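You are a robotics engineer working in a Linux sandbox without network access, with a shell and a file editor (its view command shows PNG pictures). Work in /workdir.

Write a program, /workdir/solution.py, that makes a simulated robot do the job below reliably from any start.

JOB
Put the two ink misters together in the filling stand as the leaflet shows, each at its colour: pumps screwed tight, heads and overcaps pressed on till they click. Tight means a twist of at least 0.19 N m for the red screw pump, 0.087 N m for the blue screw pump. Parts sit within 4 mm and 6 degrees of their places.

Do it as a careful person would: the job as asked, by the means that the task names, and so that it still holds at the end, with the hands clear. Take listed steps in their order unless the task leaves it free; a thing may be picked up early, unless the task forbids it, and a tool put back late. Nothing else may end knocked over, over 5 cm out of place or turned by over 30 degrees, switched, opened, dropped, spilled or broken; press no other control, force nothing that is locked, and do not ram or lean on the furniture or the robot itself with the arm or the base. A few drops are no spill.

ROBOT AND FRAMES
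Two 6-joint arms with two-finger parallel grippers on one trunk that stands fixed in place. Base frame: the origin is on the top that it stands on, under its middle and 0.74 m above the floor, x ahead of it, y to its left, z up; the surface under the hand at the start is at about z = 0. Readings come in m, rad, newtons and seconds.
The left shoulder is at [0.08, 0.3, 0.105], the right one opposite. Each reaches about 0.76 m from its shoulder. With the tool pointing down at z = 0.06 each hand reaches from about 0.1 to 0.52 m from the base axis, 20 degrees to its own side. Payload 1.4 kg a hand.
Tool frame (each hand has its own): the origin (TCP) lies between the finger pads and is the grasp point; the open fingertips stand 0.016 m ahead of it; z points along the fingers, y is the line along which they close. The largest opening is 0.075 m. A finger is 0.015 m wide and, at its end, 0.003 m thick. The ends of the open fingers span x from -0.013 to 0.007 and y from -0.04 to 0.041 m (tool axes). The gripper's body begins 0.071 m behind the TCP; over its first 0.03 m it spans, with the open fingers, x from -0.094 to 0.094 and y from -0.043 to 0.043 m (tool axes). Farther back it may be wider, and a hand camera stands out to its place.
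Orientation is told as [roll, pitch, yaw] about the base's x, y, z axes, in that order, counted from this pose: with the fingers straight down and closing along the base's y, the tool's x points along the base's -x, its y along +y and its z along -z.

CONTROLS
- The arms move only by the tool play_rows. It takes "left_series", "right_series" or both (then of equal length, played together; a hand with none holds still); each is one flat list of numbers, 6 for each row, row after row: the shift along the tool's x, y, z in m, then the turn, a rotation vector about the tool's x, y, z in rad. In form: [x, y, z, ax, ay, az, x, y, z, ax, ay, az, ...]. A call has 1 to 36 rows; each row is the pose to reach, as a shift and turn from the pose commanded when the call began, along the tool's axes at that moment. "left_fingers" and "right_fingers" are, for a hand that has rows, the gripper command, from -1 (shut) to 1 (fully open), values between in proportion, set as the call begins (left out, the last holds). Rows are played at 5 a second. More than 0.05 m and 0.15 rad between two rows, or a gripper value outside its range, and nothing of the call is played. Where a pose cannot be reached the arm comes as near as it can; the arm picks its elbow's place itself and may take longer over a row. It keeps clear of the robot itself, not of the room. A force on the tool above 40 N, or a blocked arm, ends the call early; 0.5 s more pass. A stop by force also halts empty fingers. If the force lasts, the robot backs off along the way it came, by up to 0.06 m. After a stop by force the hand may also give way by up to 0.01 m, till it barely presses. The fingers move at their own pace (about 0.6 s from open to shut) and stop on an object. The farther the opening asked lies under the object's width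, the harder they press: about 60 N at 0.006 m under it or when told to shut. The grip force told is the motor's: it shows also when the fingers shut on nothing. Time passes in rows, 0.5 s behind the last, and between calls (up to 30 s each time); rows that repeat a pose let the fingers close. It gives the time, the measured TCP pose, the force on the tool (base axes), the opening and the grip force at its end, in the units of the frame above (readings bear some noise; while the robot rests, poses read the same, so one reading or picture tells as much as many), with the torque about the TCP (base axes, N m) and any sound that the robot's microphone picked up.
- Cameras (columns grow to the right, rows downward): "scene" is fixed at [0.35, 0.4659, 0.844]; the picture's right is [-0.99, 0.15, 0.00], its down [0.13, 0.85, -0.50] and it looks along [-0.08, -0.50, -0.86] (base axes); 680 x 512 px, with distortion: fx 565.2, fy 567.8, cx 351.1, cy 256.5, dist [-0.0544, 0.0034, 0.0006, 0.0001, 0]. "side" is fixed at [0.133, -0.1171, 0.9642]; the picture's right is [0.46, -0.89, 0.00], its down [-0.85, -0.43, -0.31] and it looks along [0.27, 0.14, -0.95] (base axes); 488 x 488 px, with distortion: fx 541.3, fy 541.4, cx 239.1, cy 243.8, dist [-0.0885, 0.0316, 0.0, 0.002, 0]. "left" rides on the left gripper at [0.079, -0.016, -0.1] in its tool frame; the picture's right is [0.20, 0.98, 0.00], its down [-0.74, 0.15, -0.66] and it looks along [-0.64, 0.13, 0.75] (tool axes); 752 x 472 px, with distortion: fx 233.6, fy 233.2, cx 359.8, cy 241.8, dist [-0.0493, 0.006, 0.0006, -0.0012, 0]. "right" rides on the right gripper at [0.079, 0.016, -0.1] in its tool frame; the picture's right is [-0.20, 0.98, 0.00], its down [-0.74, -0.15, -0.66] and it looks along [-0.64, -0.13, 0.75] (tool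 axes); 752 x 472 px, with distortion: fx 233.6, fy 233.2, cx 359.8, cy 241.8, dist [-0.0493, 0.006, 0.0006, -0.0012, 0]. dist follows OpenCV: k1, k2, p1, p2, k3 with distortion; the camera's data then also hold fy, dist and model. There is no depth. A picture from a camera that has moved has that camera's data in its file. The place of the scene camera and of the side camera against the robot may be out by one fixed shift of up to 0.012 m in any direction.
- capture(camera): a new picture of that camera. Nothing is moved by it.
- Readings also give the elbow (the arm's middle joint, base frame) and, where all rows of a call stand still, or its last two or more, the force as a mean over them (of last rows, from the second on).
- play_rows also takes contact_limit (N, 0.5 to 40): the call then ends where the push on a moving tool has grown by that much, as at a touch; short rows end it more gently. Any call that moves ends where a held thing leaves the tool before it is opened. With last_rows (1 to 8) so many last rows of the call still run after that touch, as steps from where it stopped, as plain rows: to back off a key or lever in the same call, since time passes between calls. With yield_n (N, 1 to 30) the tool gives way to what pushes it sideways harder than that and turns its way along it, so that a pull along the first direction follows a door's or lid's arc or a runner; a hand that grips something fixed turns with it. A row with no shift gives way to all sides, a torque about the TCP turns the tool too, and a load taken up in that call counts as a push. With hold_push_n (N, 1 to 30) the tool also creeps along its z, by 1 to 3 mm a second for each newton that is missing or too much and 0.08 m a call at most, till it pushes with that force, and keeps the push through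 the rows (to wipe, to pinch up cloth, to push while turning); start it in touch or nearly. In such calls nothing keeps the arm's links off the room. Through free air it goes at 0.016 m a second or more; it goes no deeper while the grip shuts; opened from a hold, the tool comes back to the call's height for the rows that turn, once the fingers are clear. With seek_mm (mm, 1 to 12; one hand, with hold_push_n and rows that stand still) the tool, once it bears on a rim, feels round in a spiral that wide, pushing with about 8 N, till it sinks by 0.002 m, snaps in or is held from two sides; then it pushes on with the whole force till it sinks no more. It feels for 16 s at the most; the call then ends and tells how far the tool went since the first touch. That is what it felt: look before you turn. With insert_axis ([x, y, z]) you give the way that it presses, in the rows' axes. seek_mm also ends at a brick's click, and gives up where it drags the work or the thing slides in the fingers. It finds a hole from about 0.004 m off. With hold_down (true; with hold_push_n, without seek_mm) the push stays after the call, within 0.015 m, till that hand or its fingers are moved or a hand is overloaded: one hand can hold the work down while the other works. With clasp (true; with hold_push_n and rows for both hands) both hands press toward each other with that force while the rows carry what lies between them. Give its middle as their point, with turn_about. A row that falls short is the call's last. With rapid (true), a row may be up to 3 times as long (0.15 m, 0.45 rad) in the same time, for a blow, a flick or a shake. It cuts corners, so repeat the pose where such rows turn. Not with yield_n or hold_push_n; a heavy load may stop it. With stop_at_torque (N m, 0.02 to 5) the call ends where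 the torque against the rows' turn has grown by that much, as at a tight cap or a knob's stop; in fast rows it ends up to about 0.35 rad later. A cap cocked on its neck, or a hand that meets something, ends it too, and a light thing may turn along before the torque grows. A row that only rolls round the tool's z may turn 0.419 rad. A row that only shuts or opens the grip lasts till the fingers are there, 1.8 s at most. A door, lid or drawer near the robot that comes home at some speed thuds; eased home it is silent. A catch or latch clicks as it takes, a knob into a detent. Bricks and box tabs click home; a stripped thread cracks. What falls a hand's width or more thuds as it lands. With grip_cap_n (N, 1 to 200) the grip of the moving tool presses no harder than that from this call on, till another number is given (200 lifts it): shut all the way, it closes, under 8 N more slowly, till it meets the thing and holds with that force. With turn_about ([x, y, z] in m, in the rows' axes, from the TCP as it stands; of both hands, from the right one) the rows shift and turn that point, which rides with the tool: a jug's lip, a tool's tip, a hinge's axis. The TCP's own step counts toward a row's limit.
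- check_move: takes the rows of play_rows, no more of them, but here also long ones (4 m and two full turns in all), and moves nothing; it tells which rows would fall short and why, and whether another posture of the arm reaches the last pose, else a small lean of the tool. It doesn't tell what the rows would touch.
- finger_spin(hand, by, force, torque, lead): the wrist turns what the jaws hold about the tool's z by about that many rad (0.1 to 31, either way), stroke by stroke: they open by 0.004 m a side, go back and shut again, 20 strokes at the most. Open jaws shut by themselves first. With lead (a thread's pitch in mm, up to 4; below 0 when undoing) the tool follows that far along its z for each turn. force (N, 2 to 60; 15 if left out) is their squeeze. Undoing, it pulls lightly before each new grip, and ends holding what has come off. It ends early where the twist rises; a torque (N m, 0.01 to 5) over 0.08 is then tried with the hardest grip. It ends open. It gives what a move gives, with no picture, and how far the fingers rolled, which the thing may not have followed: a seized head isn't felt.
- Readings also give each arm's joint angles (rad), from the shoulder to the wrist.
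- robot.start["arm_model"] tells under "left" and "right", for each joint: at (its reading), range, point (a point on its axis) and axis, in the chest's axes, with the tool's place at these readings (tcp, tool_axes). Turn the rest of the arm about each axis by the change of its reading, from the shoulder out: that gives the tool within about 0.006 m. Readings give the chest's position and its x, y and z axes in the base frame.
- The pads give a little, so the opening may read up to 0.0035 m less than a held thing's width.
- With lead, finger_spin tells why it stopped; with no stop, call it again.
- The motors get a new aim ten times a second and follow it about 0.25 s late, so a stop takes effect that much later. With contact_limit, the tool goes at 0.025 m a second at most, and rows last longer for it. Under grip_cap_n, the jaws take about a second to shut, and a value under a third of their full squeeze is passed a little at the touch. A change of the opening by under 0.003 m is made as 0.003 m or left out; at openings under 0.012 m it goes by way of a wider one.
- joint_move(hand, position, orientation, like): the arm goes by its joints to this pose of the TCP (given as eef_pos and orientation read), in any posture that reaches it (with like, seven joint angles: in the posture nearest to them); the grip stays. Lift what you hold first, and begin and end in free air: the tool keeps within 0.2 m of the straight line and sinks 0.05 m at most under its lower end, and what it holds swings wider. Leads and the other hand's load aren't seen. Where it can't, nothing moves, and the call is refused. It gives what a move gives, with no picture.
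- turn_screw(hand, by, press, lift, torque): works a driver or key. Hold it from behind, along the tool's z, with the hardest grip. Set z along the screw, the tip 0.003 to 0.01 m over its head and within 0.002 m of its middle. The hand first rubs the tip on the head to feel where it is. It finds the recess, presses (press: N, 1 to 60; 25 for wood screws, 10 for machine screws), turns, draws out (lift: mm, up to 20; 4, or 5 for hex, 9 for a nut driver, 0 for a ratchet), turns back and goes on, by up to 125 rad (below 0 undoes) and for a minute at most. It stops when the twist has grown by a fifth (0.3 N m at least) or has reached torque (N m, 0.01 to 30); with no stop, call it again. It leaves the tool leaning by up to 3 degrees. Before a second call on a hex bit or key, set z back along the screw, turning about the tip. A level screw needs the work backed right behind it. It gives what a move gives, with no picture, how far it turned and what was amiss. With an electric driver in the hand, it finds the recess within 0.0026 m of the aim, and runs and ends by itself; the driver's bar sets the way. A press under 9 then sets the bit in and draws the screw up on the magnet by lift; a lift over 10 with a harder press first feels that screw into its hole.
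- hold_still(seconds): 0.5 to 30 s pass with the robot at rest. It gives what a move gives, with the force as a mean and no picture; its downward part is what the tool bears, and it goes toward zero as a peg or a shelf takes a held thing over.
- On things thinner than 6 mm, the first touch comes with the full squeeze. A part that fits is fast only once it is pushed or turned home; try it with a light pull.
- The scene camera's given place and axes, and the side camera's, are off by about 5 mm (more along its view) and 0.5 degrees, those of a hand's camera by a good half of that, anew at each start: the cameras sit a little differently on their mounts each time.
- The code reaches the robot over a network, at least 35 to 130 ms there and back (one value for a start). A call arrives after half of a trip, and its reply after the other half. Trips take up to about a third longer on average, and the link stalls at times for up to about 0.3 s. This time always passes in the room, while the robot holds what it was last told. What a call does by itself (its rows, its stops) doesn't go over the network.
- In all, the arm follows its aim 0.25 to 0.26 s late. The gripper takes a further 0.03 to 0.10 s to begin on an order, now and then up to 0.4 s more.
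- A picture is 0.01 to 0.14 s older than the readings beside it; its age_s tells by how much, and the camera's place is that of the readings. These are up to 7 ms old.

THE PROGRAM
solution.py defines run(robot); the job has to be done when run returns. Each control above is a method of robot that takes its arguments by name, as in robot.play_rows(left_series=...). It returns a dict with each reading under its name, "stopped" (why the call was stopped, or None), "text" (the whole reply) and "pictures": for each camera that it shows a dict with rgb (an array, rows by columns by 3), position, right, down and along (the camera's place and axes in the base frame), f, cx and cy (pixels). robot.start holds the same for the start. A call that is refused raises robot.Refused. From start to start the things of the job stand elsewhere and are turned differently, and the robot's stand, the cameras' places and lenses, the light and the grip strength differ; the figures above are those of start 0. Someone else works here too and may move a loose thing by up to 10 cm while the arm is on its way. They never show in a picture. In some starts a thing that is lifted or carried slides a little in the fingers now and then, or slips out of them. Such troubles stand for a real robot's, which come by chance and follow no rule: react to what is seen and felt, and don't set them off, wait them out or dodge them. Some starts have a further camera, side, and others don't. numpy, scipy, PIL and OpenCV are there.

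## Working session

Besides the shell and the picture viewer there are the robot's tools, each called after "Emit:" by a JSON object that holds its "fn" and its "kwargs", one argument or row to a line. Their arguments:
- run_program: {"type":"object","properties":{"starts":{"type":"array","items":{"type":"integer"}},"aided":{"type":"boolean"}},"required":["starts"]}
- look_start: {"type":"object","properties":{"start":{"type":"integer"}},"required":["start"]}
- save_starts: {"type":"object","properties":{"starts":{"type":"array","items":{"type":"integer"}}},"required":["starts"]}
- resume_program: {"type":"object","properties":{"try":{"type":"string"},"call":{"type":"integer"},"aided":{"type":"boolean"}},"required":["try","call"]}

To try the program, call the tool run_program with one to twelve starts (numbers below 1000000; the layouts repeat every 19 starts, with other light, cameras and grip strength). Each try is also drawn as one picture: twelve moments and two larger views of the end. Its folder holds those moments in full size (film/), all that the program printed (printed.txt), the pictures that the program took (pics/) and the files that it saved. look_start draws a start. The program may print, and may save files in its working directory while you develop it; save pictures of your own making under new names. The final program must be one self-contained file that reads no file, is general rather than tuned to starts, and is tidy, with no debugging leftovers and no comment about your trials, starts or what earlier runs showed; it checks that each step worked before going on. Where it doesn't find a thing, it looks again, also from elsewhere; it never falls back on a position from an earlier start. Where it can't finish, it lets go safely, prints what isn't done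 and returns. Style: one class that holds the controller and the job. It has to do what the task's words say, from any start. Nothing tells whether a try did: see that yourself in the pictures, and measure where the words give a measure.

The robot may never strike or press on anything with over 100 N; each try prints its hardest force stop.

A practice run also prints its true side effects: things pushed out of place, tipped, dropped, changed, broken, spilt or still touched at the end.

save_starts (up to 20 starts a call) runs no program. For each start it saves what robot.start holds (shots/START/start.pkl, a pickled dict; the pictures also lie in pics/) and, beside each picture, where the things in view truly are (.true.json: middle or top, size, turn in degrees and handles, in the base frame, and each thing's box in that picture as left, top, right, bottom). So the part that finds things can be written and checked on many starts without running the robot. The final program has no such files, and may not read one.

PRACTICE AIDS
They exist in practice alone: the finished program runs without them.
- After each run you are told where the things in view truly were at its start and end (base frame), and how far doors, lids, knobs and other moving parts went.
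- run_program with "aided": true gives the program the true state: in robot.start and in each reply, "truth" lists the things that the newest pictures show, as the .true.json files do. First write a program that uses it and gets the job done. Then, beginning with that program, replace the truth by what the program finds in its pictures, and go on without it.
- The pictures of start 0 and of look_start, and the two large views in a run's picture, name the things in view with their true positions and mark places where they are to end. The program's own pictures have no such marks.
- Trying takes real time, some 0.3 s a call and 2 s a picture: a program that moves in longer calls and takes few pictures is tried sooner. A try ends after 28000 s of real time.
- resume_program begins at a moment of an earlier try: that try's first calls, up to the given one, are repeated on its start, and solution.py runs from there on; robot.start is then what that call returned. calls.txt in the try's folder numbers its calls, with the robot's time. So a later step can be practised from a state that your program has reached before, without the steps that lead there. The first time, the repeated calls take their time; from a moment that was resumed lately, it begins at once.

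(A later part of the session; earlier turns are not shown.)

```bash
cd /workdir && sed -n 1,400p src/50_control.py
```

```text
class Misters:
    """The controller of the two arms and the job that it does. A step that goes wrong raises RuntimeError."""

    def __init__(self, robot):
        self.robot = robot
        self.now = dict(robot.start)
        self.arms = {hand: make_arm(robot.start, hand) for hand in HANDS}
        for hand, arm in self.arms.items():
            arm.command, arm.adrift, arm.parked, arm.low = self.joints(hand), True, False, 0.0
            arm.play, arm.droop, arm.lag = np.zeros(6), np.zeros(6), FRICTION.copy()
            side = 1 if hand == "left" else -1
            arm.survey = [solve_joints(arm, [x, side * y, z], hand_pose(side * heading, lean, side * way), model=chain)[0]
                          for x, y, z, heading, lean, way in SURVEY]
        self.room = [make_thing("table", None, np.zeros(3))]
        self.things, self.views, self.pictures = {}, [], 0
        self.undone = [f"{colour} {kind}" for kind, colour in product(PARTS, HOLES)]
        self.current, self.choice, self.held, self.clicked = None, None, None, False

    # ------------------------------------------------------------ readings

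    def call(self, name, **arguments):
        try:
            reply = getattr(self.robot, name)(**arguments)
        except self.robot.Refused as refusal:
            raise RuntimeError(f"{name} was refused: {refusal}") from None
        self.now.update(reply)
        self.clicked |= any(sound in str(reply.get("heard")) for sound in ("snap", "click"))
        return reply

    def read_pose(self, hand):
        roll, pitch, yaw = self.now[hand + "_orientation"]
        return np.array(self.now[hand + "_eef_pos"]), about(2, yaw) @ about(1, pitch) @ about(0, roll) @ DOWN

    def joints(self, hand):
        coarse = np.array(self.now[hand + "_joint angles"])[JOINTS]
        return (coarse + solve_joints(self.arms[hand], *self.read_pose(hand), coarse, chain, 2)[0]) / 2

    def pose(self, hand):
        return true_chain(self.arms[hand], self.joints(hand), self.arms[hand].play)[:2]

    # ------------------------------------------------------------ motion

    def play(self, hand, postures, **options):
        """Plays joint commands as rows, with further rows between those that lie too far apart."""
        arm = self.arms[hand]
        postures = np.clip(np.vstack([arm.command, postures]), arm.limits[:, 0] + 0.004, arm.limits[:, 1] - 0.004)
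        p, r = chain(arm, postures)[:2]
        sizes = np.maximum(np.linalg.norm(np.diff(p, axis=0), axis=1) / 0.046,
                           np.linalg.norm(turn_of(r[1:] @ inverse(r[:-1])), axis=1) / 0.143)
        rows = np.vstack([np.linspace(a, b, int(size) + 2)[1:] for a, b, size in zip(postures, postures[1:], sizes)])
        arm.parked = False
        for first in range(0, len(rows), 36):
            (p0, r0), (p, r) = chain(arm, arm.command)[:2], chain(arm, rows[first:first + 36])[:2]
            series = np.c_[(p - p0) @ r0, turn_of(r0.T @ r)].ravel().tolist()
            stopped = self.call("play_rows", **{hand + "_series": series}, **options)["stopped"]
            arm.command = self.joints(hand) if stopped else rows[first:first + 36][-1]
            arm.play = np.tanh((arm.command - arm.droop - self.joints(hand)) / 0.004)
            if stopped:
                arm.adrift = True
                raise RuntimeError(f"the {hand} arm was stopped: {stopped}")

    def grip(self, hand, opening, force=200):
        fingers = {hand + "_fingers": float(np.clip(opening / 0.0375 - 1, -1, 1))}
        self.play(hand, [self.arms[hand].command] * (4 if opening else 7), grip_cap_n=force, **fingers)

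    def anchor(self, hand):
        """Rows count from the pose commanded last; a joint move in free air makes that pose known."""
        arm = self.arms[hand]
        command = solve_joints(arm, *self.read_pose(hand), self.joints(hand), chain)[0]
        self.call("joint_move", hand=hand, position=list(self.now[hand + "_eef_pos"]),
                  orientation=list(self.now[hand + "_orientation"]))
        arm.command, arm.adrift, arm.droop = command, False, np.zeros(6)

    def glide(self, hand, p, r, free=True):
        """A slow straight move that leads every joint by its friction, and in free air learns that friction."""
        arm, start = self.arms[hand], self.joints(hand)
        p0, r0 = true_chain(arm, start)[:2]
        twist = turn_of(r @ r0.T)
        parts = np.linspace(0, 1, 3 + int(np.linalg.norm(p - p0) / 0.007 + np.linalg.norm(twist) / 0.06))[:, None]
        way, room = solve_joints(arm, p0 + (p - p0) * parts, turn(twist * parts) @ r0, start + 0 * parts)
        way = np.vstack([start, way[1:][np.cumprod(room[1:] > -0.05) > 0]])
        if len(way) > 1:
            signs = np.tanh(np.diff(way, axis=0) * len(way) / 0.003)
            leads = np.maximum(arm.lag, free * signs[0] * (arm.command - arm.droop - start))
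            rows = way[1:] + leads * signs + arm.droop
            self.play(hand, np.vstack([rows, rows[-1]]))
            steady = free * (np.abs(way[-1] - start) > 0.012) * (np.abs(signs.mean(0)) > 0.9)
            arm.lag += 0.5 * steady * (np.clip((rows[-1] - arm.droop - self.joints(hand)) * signs[-1], 0.003, 0.03) - arm.lag)

    def shift(self, hand, rise, free=True):
        p, r = self.pose(hand)
        self.glide(hand, p + rise * UP, r, free)

    def place(self, hand, goal, tolerance=0.001):
        """Brings the joints to a posture closely: shakes off their friction and makes up for the arm's droop."""
        arm = self.arms[hand]
        p, r = true_chain(arm, goal)[:2]
        if np.linalg.norm(p - self.pose(hand)[0]) > 0.005:
            self.glide(hand, p, r)
        for _ in range(3):
            centre = goal + arm.droop
            self.play(hand, np.vstack([centre, centre + SHAKE, centre]))
            arm.play = np.zeros(6)
            arm.droop = np.clip(arm.droop + 0.7 * (goal - self.joints(hand)), -0.025, 0.025)
            if np.linalg.norm(p - self.pose(hand)[0]) < tolerance:
                break

    def swing(self, hand, point, depth):
        """Lowers a point of the tool by the shoulder alone, so that the other joints stay exactly where they are."""
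        arm, q = self.arms[hand], self.joints(hand)
        p, r, points, axes = true_chain(arm, q)
        angle = -depth / jacobian(p + r @ point, points, axes)[2, 1]
        goal = arm.command.copy()
        goal[1] = q[1] + arm.droop[1] + np.sign(angle) * arm.lag[1] + angle
        self.play(hand, np.linspace(arm.command, goal, 3 + int(abs(goal[1] - arm.command[1]) / 0.006))[1:])

    def bearing(self, hand, q, force):
        """The commands with which the fingertips push down with a force in these postures."""
        arm = self.arms[hand]
        p, r, points, axes = true_chain(arm, q)
        torques = -force * jacobian(p + apply(r, FINGERTIP), points, axes)[..., 2, :]
        return q + arm.droop + torques / STIFFNESS + FRICTION * [0, 1, 1, 0, 0, 0] * bool(force)

    def push(self, hand, q, force):
        command = self.bearing(hand, q, force)
        self.play(hand, np.vstack([spaced(self.arms[hand], [self.arms[hand].command, command], 0.008), command]))

    def withdraw(self, hand):
        """Goes straight up from where the hand has been working low."""
        arm = self.arms[hand]
        height, arm.low = arm.low - self.pose(hand)[0][2], 0.0
        if height > 0.003:
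            self.shift(hand, height, free=False)

    def travel(self, hand, goal):
        """Takes a hand to a posture over a free way, the other one parked."""
        for other, arm in self.arms.items():
            if other != hand and not arm.parked:
                self.park(other)
        self.fly(hand, goal)

    def fly(self, hand, goal):
        arm = self.arms[hand]
        self.withdraw(hand)
        if arm.adrift:
            self.anchor(hand)
        stations = route(arm, self.joints(hand), goal, self.now[hand + "_opening"], self.obstacles(hand), self.load(hand))
        if stations is None:
            raise RuntimeError(f"the {hand} arm has no free way")
        stations = [arm.command, *(stations[1:] + arm.droop)]
        self.play(hand, np.vstack([np.vstack([spaced(arm, [a, b], 0.03), b]) for a, b in zip(stations, stations[1:])
                                   if a is stations[0] or np.abs(a - b).max() > 1e-3]))

    def park(self, hand):
        self.fly(hand, self.arms[hand].survey[-1])
        self.arms[hand].parked = True

    # ------------------------------------------------------------ the scene

    def resting(self, *but):
        """The room and the things whose places are known."""
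        but += (self.held.thing,) if self.held else ()
        return self.room + [thing for thing in self.things.values()
                            if thing.t is not None and not any(thing is other for other in but)]

    def obstacles(self, hand, *but):
        other = self.arms[HANDS[hand == "left"]]
        return self.resting(*but) + gripper_things(*true_chain(other, other.survey[-1])[:2], 0.075)

    def load(self, hand):
        if not self.held or self.held.hand != hand:
            return np.zeros((0, 3))
        return surface(self.held.thing.pieces, 0.012) @ self.held.r.T + self.held.t

    def base_of(self, part):
        return self.things[("stand", None) if part.kind == "bottle" else ("bottle", part.colour)]

    def on_axis(self, part, z):
        """The point at a height on the axis of the part's place."""
        base = self.base_of(part)
        foot = base.t + base.r @ HOLES[part.colour] if part.kind == "bottle" else base.t
        return foot + base.r[:, 2] * (z - foot[2])

    def home(self, part):
        """The part where it is to be let go of."""
        return moved(part, self.on_axis(part, PARTS[part.kind].seat + THREAD * (part.kind == "pump")), np.eye(3))

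    def at_home(self, part):
        return (np.linalg.norm(part.t - self.on_axis(part, part.t[2])) < 0.003 and part.r[2, 2] > 0.99
                and PARTS[part.kind].seat - 0.003 < part.t[2] < self.home(part).t[2] + 0.0035)

    # ------------------------------------------------------------ seeing

    def look(self, hand, free=True):
        """A picture from a hand, its camera placed by the arm's calibration and by the board's grid."""
        arm = self.arms[hand]
        free = free and not (self.held and self.held.thing.kind == "bottle")
        view = make_view(self.call("capture", camera=hand)["pictures"][hand])
        p, r = self.read_pose(hand)
        shot = Record(q=self.joints(hand), play=arm.play, mount_t=(view.t - p) @ r, mount_r=r.T @ view.r)
        view.t, view.r, j = camera_pose(arm, shot)
        information = gauge(view, j @ arm.spread @ j.T + POSE_NOISE * (4 if free else 16))
        if information is not None and free:
            shot.t, shot.r, shot.information = view.t, view.r, information
            arm.shots.append(shot)
            calibrate(arm)
        self.pictures += 1
        view.hand, view.shot, view.number, view.opening = hand, shot, self.pictures, self.now[hand + "_opening"]
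        view.slack = 2.0 if information is None else 0.5
        mount(view, arm)
        self.views = self.views[-39:] + [view]
        if information is not None and view.t[2] > 0.14:
            self.review(view)
        return view

    def around(self, thing, view):
        """What else may hide the thing in a view."""
        holds_other = self.held and self.held.thing is not thing and self.held.hand == view.hand
        return self.resting(thing) + ([carried(self.held, *view.tool)] if holds_other else [])

    def review(self, view):
        """Notes the things that a view shows not to be where they were."""
        for thing in self.resting():
            if thing.kind in RESTS and thing.missed is None and not thing.seated:
                fit = fit_thing(thing, [view], self.around(thing, view), resting_doubt(thing, 0.003), (6, 3))
                if fit.expected > 30 and fit.support < 0.25:
                    thing.missed = view.number

    def follow(self, thing, view):
        """Updates a resting thing's place from one view. In the fingers' shade a part of its outline has to do."""
        others = self.around(thing, view)
        fit = near = fit_thing(thing, [view], others, resting_doubt(thing, 0.001))
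        if near.expected < 12:
            return
        if near.support < 0.65:
            fit = fit_thing(thing, [view], others, resting_doubt(thing), (14, 8, 5, 3, 2))
        if fit.support > 0.58:
            thing.t, thing.r, thing.missed = fit.t, fit.r, None
        elif near.support < 0.4 or np.linalg.norm(near.t - thing.t) > 0.002:
            thing.missed = thing.missed or view.number
            raise RuntimeError(f"the {name_of(thing)} isn't seen where it was")

    def look_at(self, point, way=None):
        """A view of a point from a direction, or else from one that the latest views haven't had."""
        r = hand_pose(np.arange(24) * np.pi / 12, np.array([[0.0], [0.3], [0.6]])) + np.zeros((4, 1, 1, 1, 1))
        p = point - r[..., 0] * 0.025 - r[..., 2] * np.array([0.05, 0.09, 0.13, 0.16])[:, None, None, None]
        p, r = p[p[..., 2] > 0.135], r[p[..., 2] > 0.135]
        sights = p + r @ [0.079, 0, -0.1] - point
        far, sights = np.linalg.norm(sights, axis=1), unit(sights)
        if way is None:
            earlier = unit([view.t - point for view in self.views[-4:]])
            merit = np.minimum(np.arccos(np.clip(sights @ earlier.T, -1, 1)).min(1), 0.7)
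        else:
            merit = 2 * sights @ way
        merit += (cast(self.resting(), point + 0.003 * UP, sights).depths > far) - 2 * far
        options = []
        for hand in [self.held.hand] if self.held else HANDS:
            q, worth = rate(self.arms[hand], p, r, self.now[hand + "_opening"], 0, self.obstacles(hand), self.load(hand))
            scores = np.where(worth > 0.7, worth + merit - 0.15 * self.arms[hand].parked, -9)
            options.append((scores.max(), hand, q[scores.argmax()]))
        score, hand, q = max(options, key=lambda option: option[0])
        if score < -8:
            raise RuntimeError("no camera can be brought to look")
        self.travel(hand, q)
        return self.look(hand)

    def sweep(self):
        """Views of the whole board."""
        for hand in [self.held.hand] if self.held else HANDS:
            for q in self.arms[hand].survey:
                self.travel(hand, q)
                self.look(hand)

    def link_arms(self):
        """Each arm counts the grid's cells from its own readings; the stand as both see it makes the counts agree."""
        board = make_thing("board", None, find_board(self.views))
        stands = [search(make_thing("stand"), [view for view in self.views if view.hand == hand], self.room + [board])
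                  for hand in HANDS]
        if not all(stand and stand.support > 0.6 for stand in stands):
            return False
        arm, shift = self.arms["right"], np.round((stands[0].t - stands[1].t) / GRID) * GRID
        arm.errors[:3] += shift
        for record in arm.shots + [view for view in self.views if view.hand == "right"]:
            record.t = record.t + shift
        for view in self.views:
            mount(view, self.arms[view.hand])
        self.room += [make_thing("board", None, find_board(self.views))]
        self.room += [make_thing("base", None, (arm.points[0] + arm.errors[:3]) * [1, 1, 0]) for arm in self.arms.values()]
        return True

    def candidate(self, thing):
        """The best place for a missed thing in the views since then: loose, or on its mister."""
        views = [view for view in self.views if view.number >= thing.missed]
        known = [other for other in self.resting(thing) if other.missed is None]
        fits = [] if thing.seated else [search(thing, views, known)]
        if thing.kind != "stand" and (thing.seated or thing is self.current):
            home = self.home(thing)
            for rise in [0] if thing.seated else [-0.005, 0, 0.005, 0.012, 0.022]:
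                doubt = resting_doubt(home) if thing.seated else np.diag([0.003] * 3 + [0.1, 0.1, 0.01]) ** 2
                fits.append(fit_thing(moved(home, home.t + rise * UP, home.r), views[-6:], known, doubt, (9, 6, 4, 3, 2)))
        return max((fit for fit in fits if fit), key=lambda fit: fit.support, default=None)

    def find(self, thing):
        """Finds a missed thing again: in the latest views, then from other sides, then all over the board."""
        for attempt in range(12):
            fit = self.candidate(thing)
            if fit and fit.support > 0.64 and fit.sightings > 1:
                break
            likely = fit if fit and fit.support > 0.5 else thing
            if attempt % 4 == 3 or likely.t is None:
                thing.missed = self.pictures + 1
                self.sweep()
            else:
                self.look_at(middle_of(likely))
        else:
            raise RuntimeError(f"the {name_of(thing)} isn't found")
        thing.facing = thing.kind not in ("head", "cap") or thing.facing and np.linalg.norm(fit.t - thing.t) < 0.004
        thing.t, thing.r, thing.since, thing.missed = fit.t, fit.r, thing.missed, None
        if thing.kind == "pump":
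            self.place_rack()
        for other in self.things.values():
            if other.seated and thing.kind == "stand":
                other.t = self.home(other).t

    def place_rack(self):
        """The rack stands under the pumps that hang in it."""
        hanging = [pump for pump in self.resting() if pump.kind == "pump" and pump.missed is None
                   and abs(pump.t[2] - RACK_Z) < 0.002 and pump.r[2, 2] > 0.99]
        if len(hanging) == 2:
            x, y, _ = hanging[1].t - hanging[0].t
            self.things.setdefault(("rack", None), make_thing("rack")).r = about(2, np.arctan2(y, x))
        rack = self.things.get(("rack", None))
        if rack and hanging:
            rack.t = np.mean([pump.t - rack.r @ HOOKS[pump.colour] for pump in hanging], 0) * [1, 1, 0] + MAT_Z * UP

    def refresh(self):
        for thing in list(self.things.values()):
            if thing.missed is not None and not (self.held and self.held.thing is thing):
                self.find(thing)

    def tell_ends(self, part):
        """Makes the open end of a cap or head its foot, looking at its ends if the views so far don't tell."""
        length = PARTS[part.kind].length
        for attempt in range(4):
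            evidence = hollowness(part, [view for view in self.views if view.number >= part.since], self.resting(part))
            if abs(evidence) > 0.8 or attempt == 3:
                break
            axis = part.r[:, 2] * (np.sign(part.r[2, 2]) if abs(part.r[2, 2]) > 0.7 else (-1) ** attempt)
            self.follow(part, self.look_at(middle_of(part) + axis * (length / 2 + 0.002), unit(axis + 0.5 * UP)))
        if evidence < 0:
            part.t, part.r = part.t + part.r[:, 2] * length, part.r @ DOWN
        part.facing = True

    # ------------------------------------------------------------ picking and putting

    def rests(self, part):
        """Ways to put the part down on open spots of the board."""
        board = self.room[1]
        spots = board.t + [(x, y, 0.03) for x in np.arange(-0.11, 0.11, 0.02) for y in np.arange(-0.34, 0.35, 0.02)]
        openness = clearance(self.resting(part)[len(self.room):], spots, 0.07)
        for side in (1, -1):
            spot = spots[(openness - 0.15 * np.linalg.norm(spots[:, :2] - [0.3, 0.16 * side], axis=1)).argmax()]
            for tilt, height, turns in RESTS[part.kind][part.kind == "pump":]:
                for r in about(2, np.arange(12 if tilt else 1) * np.pi / 6) @ about(1, tilt):
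                    yield moved(part, np.r_[spot[:2], MAT_Z + height], r)

    def grips(self, hand, posed, part, styles, limit=9.0):
        return rate_grips(self.arms[hand], posed, styles, self.obstacles(hand, part), limit)

    def detours(self, part):
        """The rests of the part, each with the worth of the best grip that takes it on from there to its place."""
        styles = grip_styles(part.kind)
        homes = {hand: self.grips(hand, self.home(part), part, styles).worth for hand in HANDS}
        return [(rest, max(max((self.grips(hand, rest, part, styles, homes[hand]).worth - styles.awkward).max(), 0.05)
                           for hand in HANDS)) for rest in self.rests(part)]

    def choose_grip(self, part):
        """A grip that also suits the part's place, or else a rest on the way. Grips that gave trouble count less."""
        styles = grip_styles(part.kind)
        picks = {hand: self.grips(hand, part, part, styles) for hand in HANDS}

        def options(posed, cost):
            for hand, pick in picks.items():
                worth = self.grips(hand, posed, part, styles, pick.worth).worth
                yield from ((worth[k] - styles.awkward[k] - cost - 0.25 * part.troubles.count((hand, k)), hand, k)
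                            for k in np.flatnonzero(worth))

        found = list(options(self.home(part), 0))
        if max(found, default=(-9,))[0] < 0.2 and any(pick.worth.any() for pick in picks.values()):
            found += [option for rest, onward in self.detours(part) for option in options(rest, 0.9 - min(onward, 0.6))]
        if not found:
            raise RuntimeError(f"there is no room to grip the {name_of(part)}")
        _, hand, k = max(found)
        self.choice = hand, k
        return hand, picks[hand].p[k], picks[hand].r[k], picks[hand].opening[k], styles.width[k]

    def in_arm_frame(self, view, p, r=np.eye(3)):
        """A pose seen in the view just taken, as the arm's joints would place it."""
        (p0, r0), (p1, r1) = view.tool, self.pose(view.hand)
        return p1 + r1 @ r0.T @ (p - p0), r1 @ r0.T @ r
```

```bash
cd /workdir && sed -n 400,790p src/50_control.py
```

```text
        return p1 + r1 @ r0.T @ (p - p0), r1 @ r0.T @ r

    def posture(self, hand, p, r):
        q, room = solve_joints(self.arms[hand], p, r)
        if room < 0:
            raise RuntimeError(f"the {hand} arm doesn't reach")
        return q

    def pick(self, part):
        size = PARTS[part.kind]
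        hand, p, r, opening, width = self.choose_grip(part)
        arm, planned = self.arms[hand], moved(part, part.t, part.r)
        self.grip(hand, opening)
        self.travel(hand, self.posture(hand, p + size.lift * UP, r))
        top = max((piece.points @ part.r[2]).max() for piece in part.pieces) + part.t[2]
        for step in range(6):
            view = self.look(hand)
            self.follow(part, view)
            if np.linalg.norm(part.t - planned.t) > 0.004 or step < 2 and any(thing.missed for thing in self.resting()):
                raise RuntimeError("things have moved")
            change = part.r @ planned.r.T
            goal = self.in_arm_frame(view, part.t + change @ (p - planned.t), change @ r)
            arm.low = p[2] + size.lift
            if step == 0:
                self.place(hand, self.posture(hand, goal[0] + min(top + 0.024 - p[2], size.lift) * UP, goal[1]))
            elif (np.abs((goal[0] - self.pose(hand)[0]) @ r) < np.array([0.0015, 0.0012, 0.001]) * (1 + step / 4)).all():
                break
            else:
                self.glide(hand, *goal)
        else:
            raise RuntimeError(f"the fingers don't come to the {name_of(part)}")
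        self.grip(hand, 0, size.force)
        view = self.look(hand, free=False)
        fit, (p, r) = fit_thing(part, [view], self.around(part, view), resting_doubt(part, 0.001)), view.tool
        held = self.held = Record(hand=hand, thing=part, width=width, opening=opening, t=(fit.t - p) @ r, r=r.T @ fit.r)
        held.patience = len(part.troubles) + 2
        self.check_grip()
        square_in_fingers(held)
        posed = carried(held, p, r)
        fit = self.fit_held(posed, view, 1)
        held.seen, held.bias = relative(fit, view.t, view.r), relative(posed, fit.t, fit.r)
        self.withdraw(hand)

    def check_grip(self):
        if not -0.0045 < self.now[self.held.hand + "_opening"] - self.held.width < 0.0025:
            raise RuntimeError(f"the {name_of(self.held.thing)} isn't in the grip")

    def fit_held(self, posed, view, play):
        """The held part as a view shows it, given some play to slide down and to turn between the pads."""
        (p, r), axes = view.tool, np.kron(np.eye(2), view.tool[1])
        spread = np.array([0.0004, 0.0002, 0.0004, 0.004, 0.025, 0.004]) * [play, 1, play, 1, play, 1]
        doubt = axes @ np.diag(spread ** 2) @ axes.T + np.diag([0, 0, 0.003 * min(play, 1), 0, 0, 0]) ** 2
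        return fit_thing(posed, [view], self.around(self.held.thing, view),
                         pivoted(doubt, p + r[:, 2] * PARTS[posed.kind].depth - posed.t), (9, 6, 4, 3, 2) if play >= 1 else (2,))

    def check_hold(self, view):
        """Looks whether the part has slid in the fingers. The picture taken at the grip tells how far such a fit errs."""
        self.check_grip()
        held = self.held
        posed = carried(held.seen, view.t, view.r)
        best = self.fit_held(posed, view, 0.1)
        needed = max(best.support + 0.06 + 3 / (best.expected + 1), 0.45)
        for slide, play in ((0, 1), (0.005, 3), (0.012, 3), (0.02, 3)):
            if needed < 0.8:
                fit = self.fit_held(moved(posed, posed.t - slide * UP, posed.r), view, play)
                if fit.support > needed:
                    best, needed = fit, fit.support + 0.03
        held.seen, found = relative(best, view.t, view.r), relative(carried(held.bias, best.t, best.r), *view.tool)
        held.t, held.r = found.t, found.r

    def release(self):
        """Opens the fingers and notes where the part was let go of."""
        held, self.held = self.held, None
        part = carried(held, *self.pose(held.hand))
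        held.thing.t, held.thing.r = part.t, part.r
        self.grip(held.hand, held.opening)
        self.withdraw(held.hand)

    def stance_for(self, posed):
        """The best tool pose that brings the held part to a pose."""
        held = self.held
        style = Record(p=-(held.t @ held.r)[None], r=held.r.T[None], width=np.array([held.width]))
        found = self.grips(held.hand, posed, held.thing, style)
        return Record(worth=found.worth[0], p=found.p[0], r=found.r[0], opening=found.opening[0])

    def carry(self, stance):
        hand, lift = self.held.hand, PARTS[self.held.thing.kind].lift
        self.travel(hand, self.posture(hand, stance.p + lift * UP, stance.r))
        self.arms[hand].low, self.held.opening = stance.p[2] + lift, stance.opening

    def set_aside(self):
        """Puts the held part down on the board, so that it can be gripped in a better way."""
        hand, part = self.held.hand, self.held.thing
        options = [(self.stance_for(rest), rest, onward) for rest, onward in self.detours(part)]
        stance, rest, _ = max(options, key=lambda option: min(option[0].worth, option[2]) + 0.1 * option[0].worth)
        if not stance.worth:
            raise RuntimeError(f"there is no room to put the {name_of(part)} down")
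        self.carry(stance)
        self.check_hold(self.look(hand))
        self.place(hand, self.posture(hand, stance.p + 0.02 * UP, stance.r))
        view = self.look(hand)
        self.check_hold(view)
        posed = carried(self.held, *view.tool)
        self.shift(hand, MAT_Z - min((piece.points @ posed.r[2]).min() + posed.t[2] for piece in part.pieces), free=False)
        self.release()
        part.t, part.r = np.r_[part.t[:2], rest.t[2]], righting(part.r @ rest.r[2]) @ part.r
        self.follow(part, self.look(hand))

    def aim(self, hand, part, z, tolerance, height=0.0, offset=(0, 0, 0)):
        """Brings the fingertips, or a height on the held part, closely above a point of the part's place, such that a
        swing of the shoulder lands on it. Returns that point of the tool and how far above it is."""
        arm, gap = self.arms[hand], 0.006
        for attempt in range(6):
            view = self.look(hand)
            if self.held:
                self.check_hold(view)
            self.follow(self.base_of(part), view)
            p, r = self.pose(hand)
            target = self.in_arm_frame(view, self.on_axis(part, z))[0] + offset
            point = self.held.t + self.held.r[:, 2] * height if self.held else FINGERTIP
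            upright = righting(r @ self.held.r[:, 2]) @ r if self.held else r
            goal = self.posture(hand, target - upright @ point, upright)
            way = jacobian(target, *true_chain(arm, goal)[2:])[:3, 1]
            rise = (p + r @ point - target)[2]
            miss = np.linalg.norm(p + r @ point - target - way * rise / way[2])
            if attempt and miss < tolerance + 0.0002 * attempt and abs(rise - gap) < 0.003:
                return point, rise
            self.place(hand, goal + np.eye(6)[1] * gap / way[2], 0.0007)
        raise RuntimeError(f"the {name_of(part)} doesn't come over its place")

    def enter(self, height, rim, tolerance, depth, force, needed):
        """Leads a height on the held part past the rim that it has to clear, trying a little aside if it sits up."""
        hand, part = self.held.hand, self.held.thing
        across = unit(self.pose(hand)[1][:, 1] * [1, 1, 0])
        for offset in 0.0013 * np.array([0 * UP, np.cross(UP, across), np.cross(across, UP), across, -across]):
            point, rise = self.aim(hand, part, rim, tolerance, height, offset)
            self.swing(hand, point, rise + depth)
            if force:
                self.press(hand, [force])
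            self.check_grip()
            posed = carried(self.held, *self.look(hand, free=False).tool)
            if self.clicked or posed.t[2] + posed.r[2, 2] * height < rim - needed:
                return
            self.swing(hand, point, -0.008)
        raise RuntimeError(f"the {name_of(part)} doesn't go in")

    def put(self):
        """Carries the held part to its place and lets go of it there."""
        hand, part = self.held.hand, self.held.thing
        stance = self.stance_for(self.home(part))
        if not stance.worth or len(part.troubles) > self.held.patience:
            part.facing = part.kind not in ("head", "cap") or not stance.worth
            return self.set_aside()
        self.carry(stance)
        for entry in ENTRIES[part.kind]:
            self.enter(*entry)
        if part.kind == "bottle":
            self.shift(hand, PARTS["bottle"].seat - 0.001 - carried(self.held, *self.pose(hand)).t[2], free=False)
            self.press(hand, [3])
        if part.kind == "head" and stance.r[2, 2] < -0.8:
            self.press(hand, (8, 14, 20))
        self.release()
        self.inspect(hand, part)

    # ------------------------------------------------------------ fastening

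    def inspect(self, hand, part):
        """Measures a part that has been put on its place."""
        view, base = self.look(hand), self.base_of(part)
        self.follow(base, view)
        posed = moved(part, self.on_axis(part, part.t[2]), np.eye(3))
        doubt = np.diag([0.0003, 0.0003, 0.004, 0.01, 0.01, 0.01]) ** 2
        if part.kind == "bottle":
            posed, doubt = self.home(part), resting_doubt(posed, 0.002)
        fit = fit_thing(posed, [view], self.around(part, view), doubt, (9, 6, 4, 3, 2))
        if fit.support < 0.6:
            part.missed = view.number
            raise RuntimeError(f"the {name_of(part)} isn't seen on its place")
        part.t, part.r, part.missed = fit.t, fit.r, None

    def press(self, hand, forces):
        """Pushes down harder and harder till something clicks."""
        q = self.joints(hand)
        for force in forces:
            if not self.clicked:
                self.push(hand, q, force)
        self.push(hand, q, 0)

    def stances(self, part, z, leans, opening, *but):
        """For each hand: postures with the fingertips on the part's axis, by lean and heading, and their worth."""
        r = hand_pose(np.arange(48) * -np.pi / 24, np.array(leans)[:, None])
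        p = self.on_axis(part, z) - r @ FINGERTIP
        return {hand: rate(arm, p, r, opening, 0.03, self.obstacles(hand, *but)) for hand, arm in self.arms.items()}

    def press_home(self, part):
        """Presses a head or cap down with the shut fingertips."""
        top, leans = part.t[2] + PARTS[part.kind].length, np.array([0.1, 0.2, 0.35, 0.5])
        stances = self.stances(part, top, leans, 0, part, self.base_of(part))
        scores = {hand: (worth > 0) * (worth - 0.4 * leans[:, None] + 1) for hand, (_, worth) in stances.items()}
        hand = max(HANDS, key=lambda hand: scores[hand].max() - 0.05 * self.arms[hand].parked)
        if not scores[hand].any():
            raise RuntimeError(f"there is no room to press the {name_of(part)}")
        p, r = true_chain(self.arms[hand], stances[hand][0].reshape(-1, 6)[scores[hand].argmax()])[:2]
        self.grip(hand, 0, 20)
        self.travel(hand, self.posture(hand, p + 0.03 * UP, r))
        self.arms[hand].low = p[2] + 0.03
        point, rise = self.aim(hand, part, top, 0.001)
        self.swing(hand, point, rise + 0.004)
        self.press(hand, (10, 16, 22, 28, 33))
        self.withdraw(hand)
        self.grip(hand, 0.05)
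        self.inspect(hand, part)

    def plan_strokes(self, pump):
        """The hand and the tool axes of the longest clockwise stroke round the pump."""
        options = []
        for hand, (q, worth) in self.stances(pump, GRIP_Z, (0.26, 0.2, 0.35, 0.45), 0.046).items():
            for lean, first in np.argwhere(worth > 0.4):
                k = (first + np.arange(21)) % 48
                smooth = np.r_[True, np.abs(np.diff(q[lean, k], axis=0)).max(1) < 0.35]
                k = k[np.cumprod((worth[lean, k] > 0.4) & smooth) > 0]
                options.append((len(k) - 1.5 * lean + 3 * worth[lean, k].mean(), hand, q[lean, k]))
        _, hand, postures = max(options, key=lambda option: option[0], default=(0, None, []))
        if len(postures) < 5:
            raise RuntimeError(f"there is no room to turn the {name_of(pump)}")
        return hand, true_chain(self.arms[hand], postures)[1]

    def stroke(self, hand, pump, axes, force, firm):
        """Grips the pump's step, bears down, so that the bottle can't turn along, and turns briskly, so that it can't
        creep. Returns the twists that were read on the way."""
        arm, z = self.arms[hand], pump.t[2] + GRIP_Z - PARTS["pump"].seat
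        tips = self.in_arm_frame(self.views[-1], self.on_axis(pump, z))[0]
        way = solve_joints(arm, tips - axes @ FINGERTIP, axes)[0]
        self.place(hand, way[0], 0.0015)
        self.grip(hand, 0, 200 if firm else 30)
        if not 0.015 < self.now[hand + "_opening"] < 0.029:
            raise RuntimeError(f"the {name_of(pump)} isn't in the grip")
        self.push(hand, way[0], force)
        twists = []
        for part in np.array_split(way[1:], len(way) // 5 if firm else 1):
            self.play(hand, self.bearing(hand, part, force))
            twists.append(self.now[hand + "_moment"][2])
        self.push(hand, self.joints(hand), 0)
        self.grip(hand, 0.046)
        self.play(hand, way[::-1] + arm.droop)
        return twists

    def screw(self, pump):
        """Runs the pump down its thread and tightens it. The wrist's own friction shows in the twist that is read."""
        hand, axes = self.plan_strokes(pump)
        p = self.on_axis(pump, pump.t[2] + GRIP_Z - PARTS["pump"].seat + 0.03) - axes[0] @ FINGERTIP
        self.grip(hand, 0.046)
        self.travel(hand, self.posture(hand, p, axes[0]))
        self.arms[hand].low = p[2]
        needed, force, twists = TIGHT[pump.colour], 12 + 110 * TIGHT[pump.colour], []
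        for _ in range(6 + 150 // len(axes)):
            self.inspect(hand, pump)
            if sum(twist > needed + WRIST_FRICTION for twist in twists) >= 3:
                return self.withdraw(hand)
            if pump.t[2] > PARTS["pump"].seat + 0.0025:
                self.stroke(hand, pump, axes, 8, firm=False)
            else:
                twists += self.stroke(hand, pump, axes, min(force + max(len(twists) - 6, 0), 35), firm=True)
        raise RuntimeError(f"the {name_of(pump)} doesn't get tight")

    def fasten(self, part):
        """Makes a part that is on its place fast, and from then on counts it as one with its bottle."""
        if part.kind == "pump":
            self.screw(part)
        elif part.kind != "bottle" and not self.clicked:
            self.press_home(part)
            if not self.clicked:
                raise RuntimeError(f"the {name_of(part)} doesn't click")
        if not self.at_home(part):
            raise RuntimeError(f"the {name_of(part)} sits badly")
        part.seated = True
        self.undone.remove(name_of(part))
        if part.kind != "bottle":
            rise = (PARTS[part.kind].seat - PARTS["bottle"].seat) * UP
            self.base_of(part).pieces = self.base_of(part).pieces + [
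                convex((piece.points + rise) * 1000, piece.tint, piece.edged) for piece in part.pieces]
            del self.things[part.kind, part.colour]

    # ------------------------------------------------------------ the job

    def survey(self):
        for hand, arm in self.arms.items():
            p, r = self.read_pose(hand)
            way = solve_joints(arm, p + [[0, 0, 0.025], [-0.08, 0, 0.04]], r, model=chain)[0]
            self.play(hand, spaced(arm, [arm.command, *way], 0.03))
        for attempt in range(3):
            self.views = []
            self.sweep()
            if self.link_arms():
                break
        else:
            raise RuntimeError("the stand isn't found")
        for key in [("stand", None)] + list(product(PARTS, HOLES)):
            self.things[key] = make_thing(*key)
            self.things[key].missed = 1
        self.refresh()

    def advance(self, part):
        """Does the next step with a part."""
        self.refresh()
        if self.held:
            self.put()
        elif self.at_home(part):
            self.fasten(part)
        elif not part.facing:
            self.tell_ends(part)
        else:
            self.clicked = False
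            self.pick(part)

    def recover(self):
        """After a step went wrong: keeps a part that is still well held, else lets go, and draws the hands back."""
        if self.held:
            part, lost = self.held.thing, not -0.0045 < self.now[self.held.hand + "_opening"] - self.held.width < 0.0025
            if lost or self.clicked:
                self.release()
                part.missed, part.facing = self.pictures + 1, part.kind not in ("head", "cap")
        for hand, arm in self.arms.items():
            if arm.low and not self.held:
                self.push(hand, self.joints(hand), 0)
                self.grip(hand, max(self.now[hand + "_opening"], 0.046 * (self.now[hand + "_grip_force"] > 2)))
            self.withdraw(hand)

    def install(self, kind):
        """Puts both parts of a kind in, the other one first if one of them gives trouble."""
        pending, troubles = [part for part in self.things.values() if part.kind == kind and not part.seated], []
        for _ in range(40):
            if not pending:
                return
            self.current = pending[0]
            try:
                if troubles and troubles[-1]:
                    troubles.append(None)
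                    self.recover()
                self.advance(self.current)
            except RuntimeError as trouble:
                troubles.append(trouble)
                self.current.troubles.append(self.choice)
                if len(troubles) > 24:
                    break
                if "no room" in str(trouble) and not self.held:
                    pending.reverse()
            if self.current.seated:
                pending.remove(self.current)
                self.clicked = False
        raise RuntimeError(next(filter(None, reversed(troubles)), f"the {name_of(pending[0])} doesn't get to its place"))

    def let_go(self):
        """Lowers what is still held onto whatever is under it, and opens the fingers."""
        hand = self.held.hand
        p, r = self.pose(hand)
        points = np.vstack([self.load(hand), FINGERTIP]) @ r.T + p
        self.arms[hand].low = p[2]
        self.shift(hand, -min(cast(self.resting(), point, -UP[None]).depths[0] for point in points), free=False)
        self.release()

    def retire(self):
        """Leaves the hands empty and clear of the work."""
        for step in (self.recover, self.set_aside, self.let_go, self.release):
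            if self.held or step == self.recover:
                with suppress(RuntimeError):
                    step()
        for hand in HANDS * 2:
            if not self.arms[hand].parked:
                with suppress(RuntimeError):
                    self.park(hand)

    def work(self):
        try:
            self.survey()
            for kind in PARTS:
                self.install(kind)
            print("Both misters are put together.")
        except RuntimeError as trouble:
            print(f"Stopped, since {trouble}. Not done: {', '.join(self.undone)}.")
        self.retire()


def run(robot):
    Misters(robot).work()
```

```bash
cd /workdir && cat devbase.py ed.py fresh.sh res.sh lg.sh ov.sh dv.py t4.py; cat solution.py | head -60
```

```text
import sys,pickle,time,os,traceback,functools
sys.path.insert(0,'/workdir')
import mister as M
from mister import *
np.set_printoptions(precision=1,suppress=True,linewidth=220)
KNOWN=('time_s','chest','taken','truth')+tuple(h+'_'+k for h in HANDS for k in ('eef','ori','force','mo','op','grip','joint','elb','mean'))+('left joints allow','right joints allow')
KIND={'stand':'stand','bottle':'bottle','pump':'pump','head':'head','overcap':'cap','rack':'rack'}
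MID={'stand':15,'bottle':43,'pump':-16.5,'head':6.5,'cap':15.5,'rack':37}
def fmt(x):
    if isinstance(x,Record) and hasattr(x,'kind'): return name_of(x).replace(' ','_')
    if isinstance(x,Record): return '.'
    if isinstance(x,np.ndarray): return '.' if x.size>3 else str(x*1000)
    if isinstance(x,float): return '%.4g'%x
    return str(x)[:60]
class Saver(pickle.Pickler):
    def persistent_id(s,o):
        if isinstance(o,np.ndarray) and o.dtype==np.uint8 and o.ndim==3: return s.ids.get(id(o))
class Loader(pickle.Unpickler):
    def persistent_load(s,pid):
        im=np.load(pid[0]+'.npy'); return blur(im,0.7) if pid[1] else im
def load(path): return Loader(open(path,'rb')).load()
class Dev(M.Misters):
    patience=2
    def __init__(s,robot):
        s.f=open('log.txt','w'); s.n=0; s.depth=0; s.tr={}; s.errs=[]; s.t0=time.time()
        super().__init__(robot)
    def say(s,*a): print(' '*s.depth+' '.join(str(x) for x in a),file=s.f,flush=True)
    def call(s,name,**k):
        s.n+=1
        try: r=super().call(name,**k)
        except RuntimeError: s.n-=0; raise
        for t in r.get('truth') or []: s.tr[t['name']]=t
        extra=[l for l in r['text'].split('\n') if not l.startswith(KNOWN)]
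        if extra or r['stopped']: s.say('[%d %s]'%(s.n,name),r['stopped'],str(extra)[:300])
        return r
    def look(s,h,*a,**k):
        v=super().look(h,*a,**k); v.n=s.n; v.path=os.path.abspath('ck/%d'%s.n); os.makedirs('ck',exist_ok=True); np.save(v.path,v.rgb); v.truth=s.now.get('truth')
        s.say('look #%d call %d'%(v.number,s.n),h,'' if v.slack<1 else 'UNGAUGED',[name_of(t) for t in s.things.values() if t.missed==v.number] or '')
        s.dump('v%d.pkl'%v.number,dict(view=v,things=s.things,room=s.room,held=s.held))
        return v
    def dump(s,name,d):
        os.makedirs('ck',exist_ok=True); p=Saver(open('ck/'+name,'wb')); p.ids={}
        for v in s.views:
            if hasattr(v,'path'): p.ids[id(v.rgb)]=(v.path,0); p.ids[id(v.smooth)]=(v.path,1)
        p.dump(d)
    def checkpoint(s):
        d={k:v for k,v in vars(s).items() if k not in ('robot','f')}; d['now']=dict(d['now'],pictures=None); s.dump('s%d.pkl'%s.n,d)
    def true(s,th):
        """true foot and axis in the job's frame"""
        def get(th):
            for n,t in s.tr.items():
                if KIND.get(n.split()[-1])==th.kind and (th.colour is None or n.startswith(th.colour)): return t
        t,st=get(th),s.things.get(('stand',None))
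        if not t or st is None or st.t is None or not get(st): return ''
        w=(st.t-get(st)['centre'])*[1,1,0]; ax=(about(2,np.radians(t['yaw']))@about(1,np.radians(t['tilt'])))[:,2]
        return 'TRUE %s t%s y%.0f'%((np.array(t['centre'])+w-ax*MID[th.kind]/1000)*1000,t['tilt'],t['yaw'])
    def where(s,th): return '%s %s t%.1f %s'%(name_of(th),th.t*1000,np.degrees(np.arccos(np.clip(th.r[2,2],-1,1))),s.true(th))
    def st(s,h):
        p,r=s.pose(h); return 'p %s l%.0f F %s Mz %s op %.1f g%.0f'%(p*1000,np.degrees(np.arccos(-r[2,2])),np.array(s.now[h+'_force']),s.now[h+'_moment'][2],s.now[h+'_opening']*1000,s.now[h+'_grip_force'])
    def survey(s):
        if not s.things: super().survey()
    def advance(s,part):
        s.checkpoint(); s.say('== CK %d t=%.0f real %.0f'%(s.n,s.now['time_s'],time.time()-s.t0),name_of(part))
        try: super().advance(part)
        except RuntimeError as e: s.say('!! ',e); s.errs.append('%d:%s'%(s.n,e)); assert len(s.errs)<s.patience,'patience'; raise
    def check_hold(s,view):
        h=s.held; t0,r0,seen=h.t,h.r,h.seen; del FITS[:]; super().check_hold(view)
        s.say('hold',*(['SLID',(h.t-t0)*1000,np.degrees(turn_of(h.r@r0.T))] if np.linalg.norm(h.t-t0)>0.001 or np.linalg.norm(turn_of(h.r@r0.T))>0.02 else []),'sup',' '.join('%.2f'%f.support for f in FITS),'/%d'%FITS[0].expected,s.where(carried(h,*view.tool)))
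    def follow(s,th,view):
        t0=th.t; del FITS[:]
        try: super().follow(th,view)
        finally: s.say('follow d',(th.t-t0)*1000,'sup',' '.join('%.2f'%f.support for f in FITS),s.where(th))
    def inspect(s,h,th):
        try: super().inspect(h,th)
        finally: s.say('inspect sup %.2f/%d'%(FITS[-1].support,FITS[-1].expected),s.where(th),s.rel(th))
    def rel(s,th):
        if th.kind!='pump' or not s.tr: return ''
        y=(s.tr[th.colour+' screw pump']['yaw']-s.tr[th.colour+' spray bottle']['yaw'])%360; y0=vars(th).setdefault('y0',y)
        return 'REL %d'%((y-y0+180)%360-180)
    def find(s,th):
        super().find(th); s.say('found',s.where(th))
    def place(s,h,goal,*a):
        n=s.n; super().place(h,goal,*a); s.say('place',s.n-n,'calls err',(s.pose(h)[0]-true_chain(s.arms[h],goal)[0])*1000)
    def glide(s,h,p,r,*a,**k):
        super().glide(h,p,r,*a,**k); s.say('glide',s.n,'err',(s.pose(h)[0]-p)*1000,s.st(h))
FITS=[]
_fit=M.fit_thing
def fit_thing(*a,**k):
    f=_fit(*a,**k); FITS.append(f); del FITS[:-8]; return f
M.fit_thing=fit_thing
def traced(name,state):
    base=getattr(M.Misters,name)
    def f(s,*a,**k):
        if not state: s.say(name,*map(fmt,a))
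        s.depth+=1
        try: r=base(s,*a,**k)
        finally: s.depth-=1
        if state: s.say(name,s.n,*map(fmt,a),*([] if r is None else ['->',fmt(r)]),s.st(a[0]))
        return r
    setattr(Dev,name,f)
for n in 'pick put set_aside aim enter press_home screw tell_ends look_at sweep recover release'.split():
    if hasattr(M.Misters,n): traced(n,0)
for n in 'grip swing push fly stroke'.split(): traced(n,1)
def resume(robot,run,n,cls=Dev):
    s=cls.__new__(cls); s.robot=robot; s.f=open('log.txt','w'); vars(s).update(load('/workdir/runs/%s/ck/s%d.pkl'%(run,n))); s.depth=0; s.t0=time.time(); s.errs=[]
    for th in list(s.things.values())+s.room:
        if not (th.kind=='bottle'): th.pieces=SHAPES[th.kind]
    return s
def go(s):
    try: s.work()
    except Exception: traceback.print_exc(file=s.f); print(traceback.format_exc()[-300:])
    s.checkpoint(); print('calls',s.n,'t %.0f'%s.now['time_s'],'; '.join(s.errs)[:400])
def sub(path,a,b,n=1):
    s=open(path).read(); assert s.count(a)>=1,(path,a); open(path,'w').write(s.replace(a,b,n))
def between(path,a,b,new):
    s=open(path).read(); i=s.index(a); j=s.index(b,i) if b else len(s); open(path,'w').write(s[:i]+new+s[j:])
H,V,S,E,P,C=['/workdir/src/'+n for n in ('10_head.py','20_view.py','30_shapes.py','40_seeing.py','45_planning.py','50_control.py')]
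cat > /workdir/solution.py <<F
import sys; sys.path.insert(0,'/workdir')
from devbase import *
def run(robot):
    s=Dev(robot); s.patience=${1:-2}; go(s)
F
cat > /workdir/solution.py <<F
import sys; sys.path.insert(0,'/workdir')
from devbase import *
def run(robot):
    s=resume(robot,'$1',$2); s.patience=${3:-2}; go(s)
F
# lg.sh run from to : condensed log between checkpoints
awk -v a=$2 -v b=${3:-99999} '/== CK/{f=($3>=a && $3<b)} f' /workdir/runs/$1*/log.txt | grep -v "follow d.*stand\|^ *look #[0-9]* call [0-9]* [a-z]* *$\|^ *place\|^ *aim\|^ *enter" | cut -c1-170
for d in /workdir/runs/$1*; do echo "$(basename $d): $(grep "== CK\|^!!" $d/log.txt | sed 's/== CK \([0-9]*\) t=[0-9]* real [0-9]* \(.\)[a-z]* \(.\).*/\1\2\3/' | cut -c1-50 | tr '\n' ' ') [$(grep '== CK' $d/log.txt | tail -1 | cut -d' ' -f6)s]"; done
from devbase import *
import pv
from show import sheet,tag,bright
from pv import draw,crop,true_things
def V(run,k):
    d=load(f'/workdir/runs/{run}/ck/v{k}.pkl')
    for th in list(d['things'].values())+d['room']+d['view'].gripper:
        if len(th.pieces)==len(SHAPES[th.kind]): th.pieces=SHAPES[th.kind]
    return Record(**d)
def truth_of(d):
    T={t['name']:t for t in d.view.truth}
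    return T
def TT(d,W):
    return true_things({t['name']:t for t in d.view.truth},W)
import re
def calls(run):
    return {int(m[2]):int(m[1]) for m in re.finditer(r'look #(\d+) call (\d+)',open(f'/workdir/runs/{run}/log.txt').read())}
def near(run,c):
    N=calls(run); return V(run,N[min(N,key=lambda k:(abs(k-c),k))])
def posed(d,key):
    th=d.things[key]
    if d.held and d.held.thing is th: th=carried(carried and d.held,*d.view.tool)
    return th,[t for t in d.things.values() if t is not d.things[key] and t.t is not None]
from pv import *
import sys
class R: pass
def mock(k):
    r=R(); r.start=cam.load(k); b=Misters(r); T=cam.truth(k); b.current=None
    b.room+=[make_thing('board',None,np.array(T['mister project board']['centre'])*[1,1,0])]+[make_thing('base',None,a.points[0]*[1,1,0]) for a in b.arms.values()]
    b.things=true_things(T)
    for th in b.things.values():
        th.t[2]={'stand':MAT_Z,'rack':MAT_Z,'pump':RACK_Z}.get(th.kind,MAT_Z if th.r[2,2]>.9 else th.t[2])
    return b
def lean(r): return np.degrees(np.arctan2(-r[2,0]*-1,-r[2,2]))
def plan(b,k):
    out=[]; Q={h:a.survey[-1] for h,a in b.arms.items()}
    def fly(h,p,r,op):
        a=b.arms[h]; g=b.posture(h,p,r); st=route(a,Q[h],g,op,b.obstacles(h),b.load(h)); Q[h]=g
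        if st is None: return 'NOWAY'
        return '%d'%(true_chain(a,st)[0][:,2].max()*100)+'d'*(len(st)>4)
    for kind in PARTS:
        for c in HOLES:
            part=b.things[kind,c]; t0=time.time(); txt=c[0]+kind[:3]
            for i in range(3):
                try: h,p,r,op,w=b.choose_grip(part)
                except RuntimeError as e: txt+=' '+str(e); break
                for o in HANDS:
                    if o!=h: Q[o]=b.arms[o].survey[-1]
                L=PARTS[kind].lift*UP; txt+=' %s%+d/%d'%(h[0],-lean(r),(op-w)*500)+'^'+fly(h,p+L,r,op)
                b.held=Record(hand=h,thing=part,width=w,opening=op,t=(part.t-p)@r,r=r.T@part.r)
                st=b.stance_for(b.home(part))
                if st.worth: txt+=' >%+d %.2f^'%(-lean(st.r),st.worth)+fly(h,st.p+L,st.r,w); hm=b.home(part); part.t,part.r=hm.t,hm.r; b.held=None; break
                opts=[(b.stance_for(rest),rest,on) for rest,on in b.detours(part)]
                st,rest,on=max(opts,key=lambda o:min(o[0].worth,max(o[2],.05))+.1*o[0].worth)
                txt+=' RELAY(%.2f,%.2f)^'%(st.worth,on)+fly(h,st.p+L,st.r,w); part.t,part.r=rest.t,rest.r; b.held=None
            if kind=='pump': h,ax=b.plan_strokes(part); txt+=' screw %s%d l%d'%(h[0],len(ax),-lean(ax[0]))
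            b.undone=[name_of(part)]; b.screw=lambda p:None; b.clicked=True
            part.t[2]=PARTS[kind].seat
            try: b.fasten(part)
            except RuntimeError as e: txt+=' '+str(e)
            out.append(txt+' (%.0fs)'%(time.time()-t0))
    print(k,' | '.join(out),flush=True)
if __name__=='__main__':
    for k in map(int,sys.argv[1:]): plan(mock(k),k)
import sys; sys.path.insert(0,'/workdir')
from devbase import *
class X(Dev):
    def press(s,hand,forces):
        q=s.joints(hand)
        for f in forces:
            if not s.clicked:
                s.push(hand,q,f); v=s.look(hand,free=False); T={t['name']:t for t in v.truth}
                s.say('   TRUTH',*[(T[n]['centre'],T[n]['tilt'],T[n]['foot_top_z']) for n in ('red spray head','red screw pump') if n in T],'tip',(v.tool[0]+v.tool[1]@[.007,0,.016])*1000,v.slack)
        s.push(hand,q,0)
def run(robot):
    s=resume(robot,'034_start11',318,X); part=s.things['head','red']
    for x in (0.004,0.007,0.009):
        M.FINGERTIP[0]=x
        if not s.clicked: s.press_home(part)
    print(s.clicked)
```

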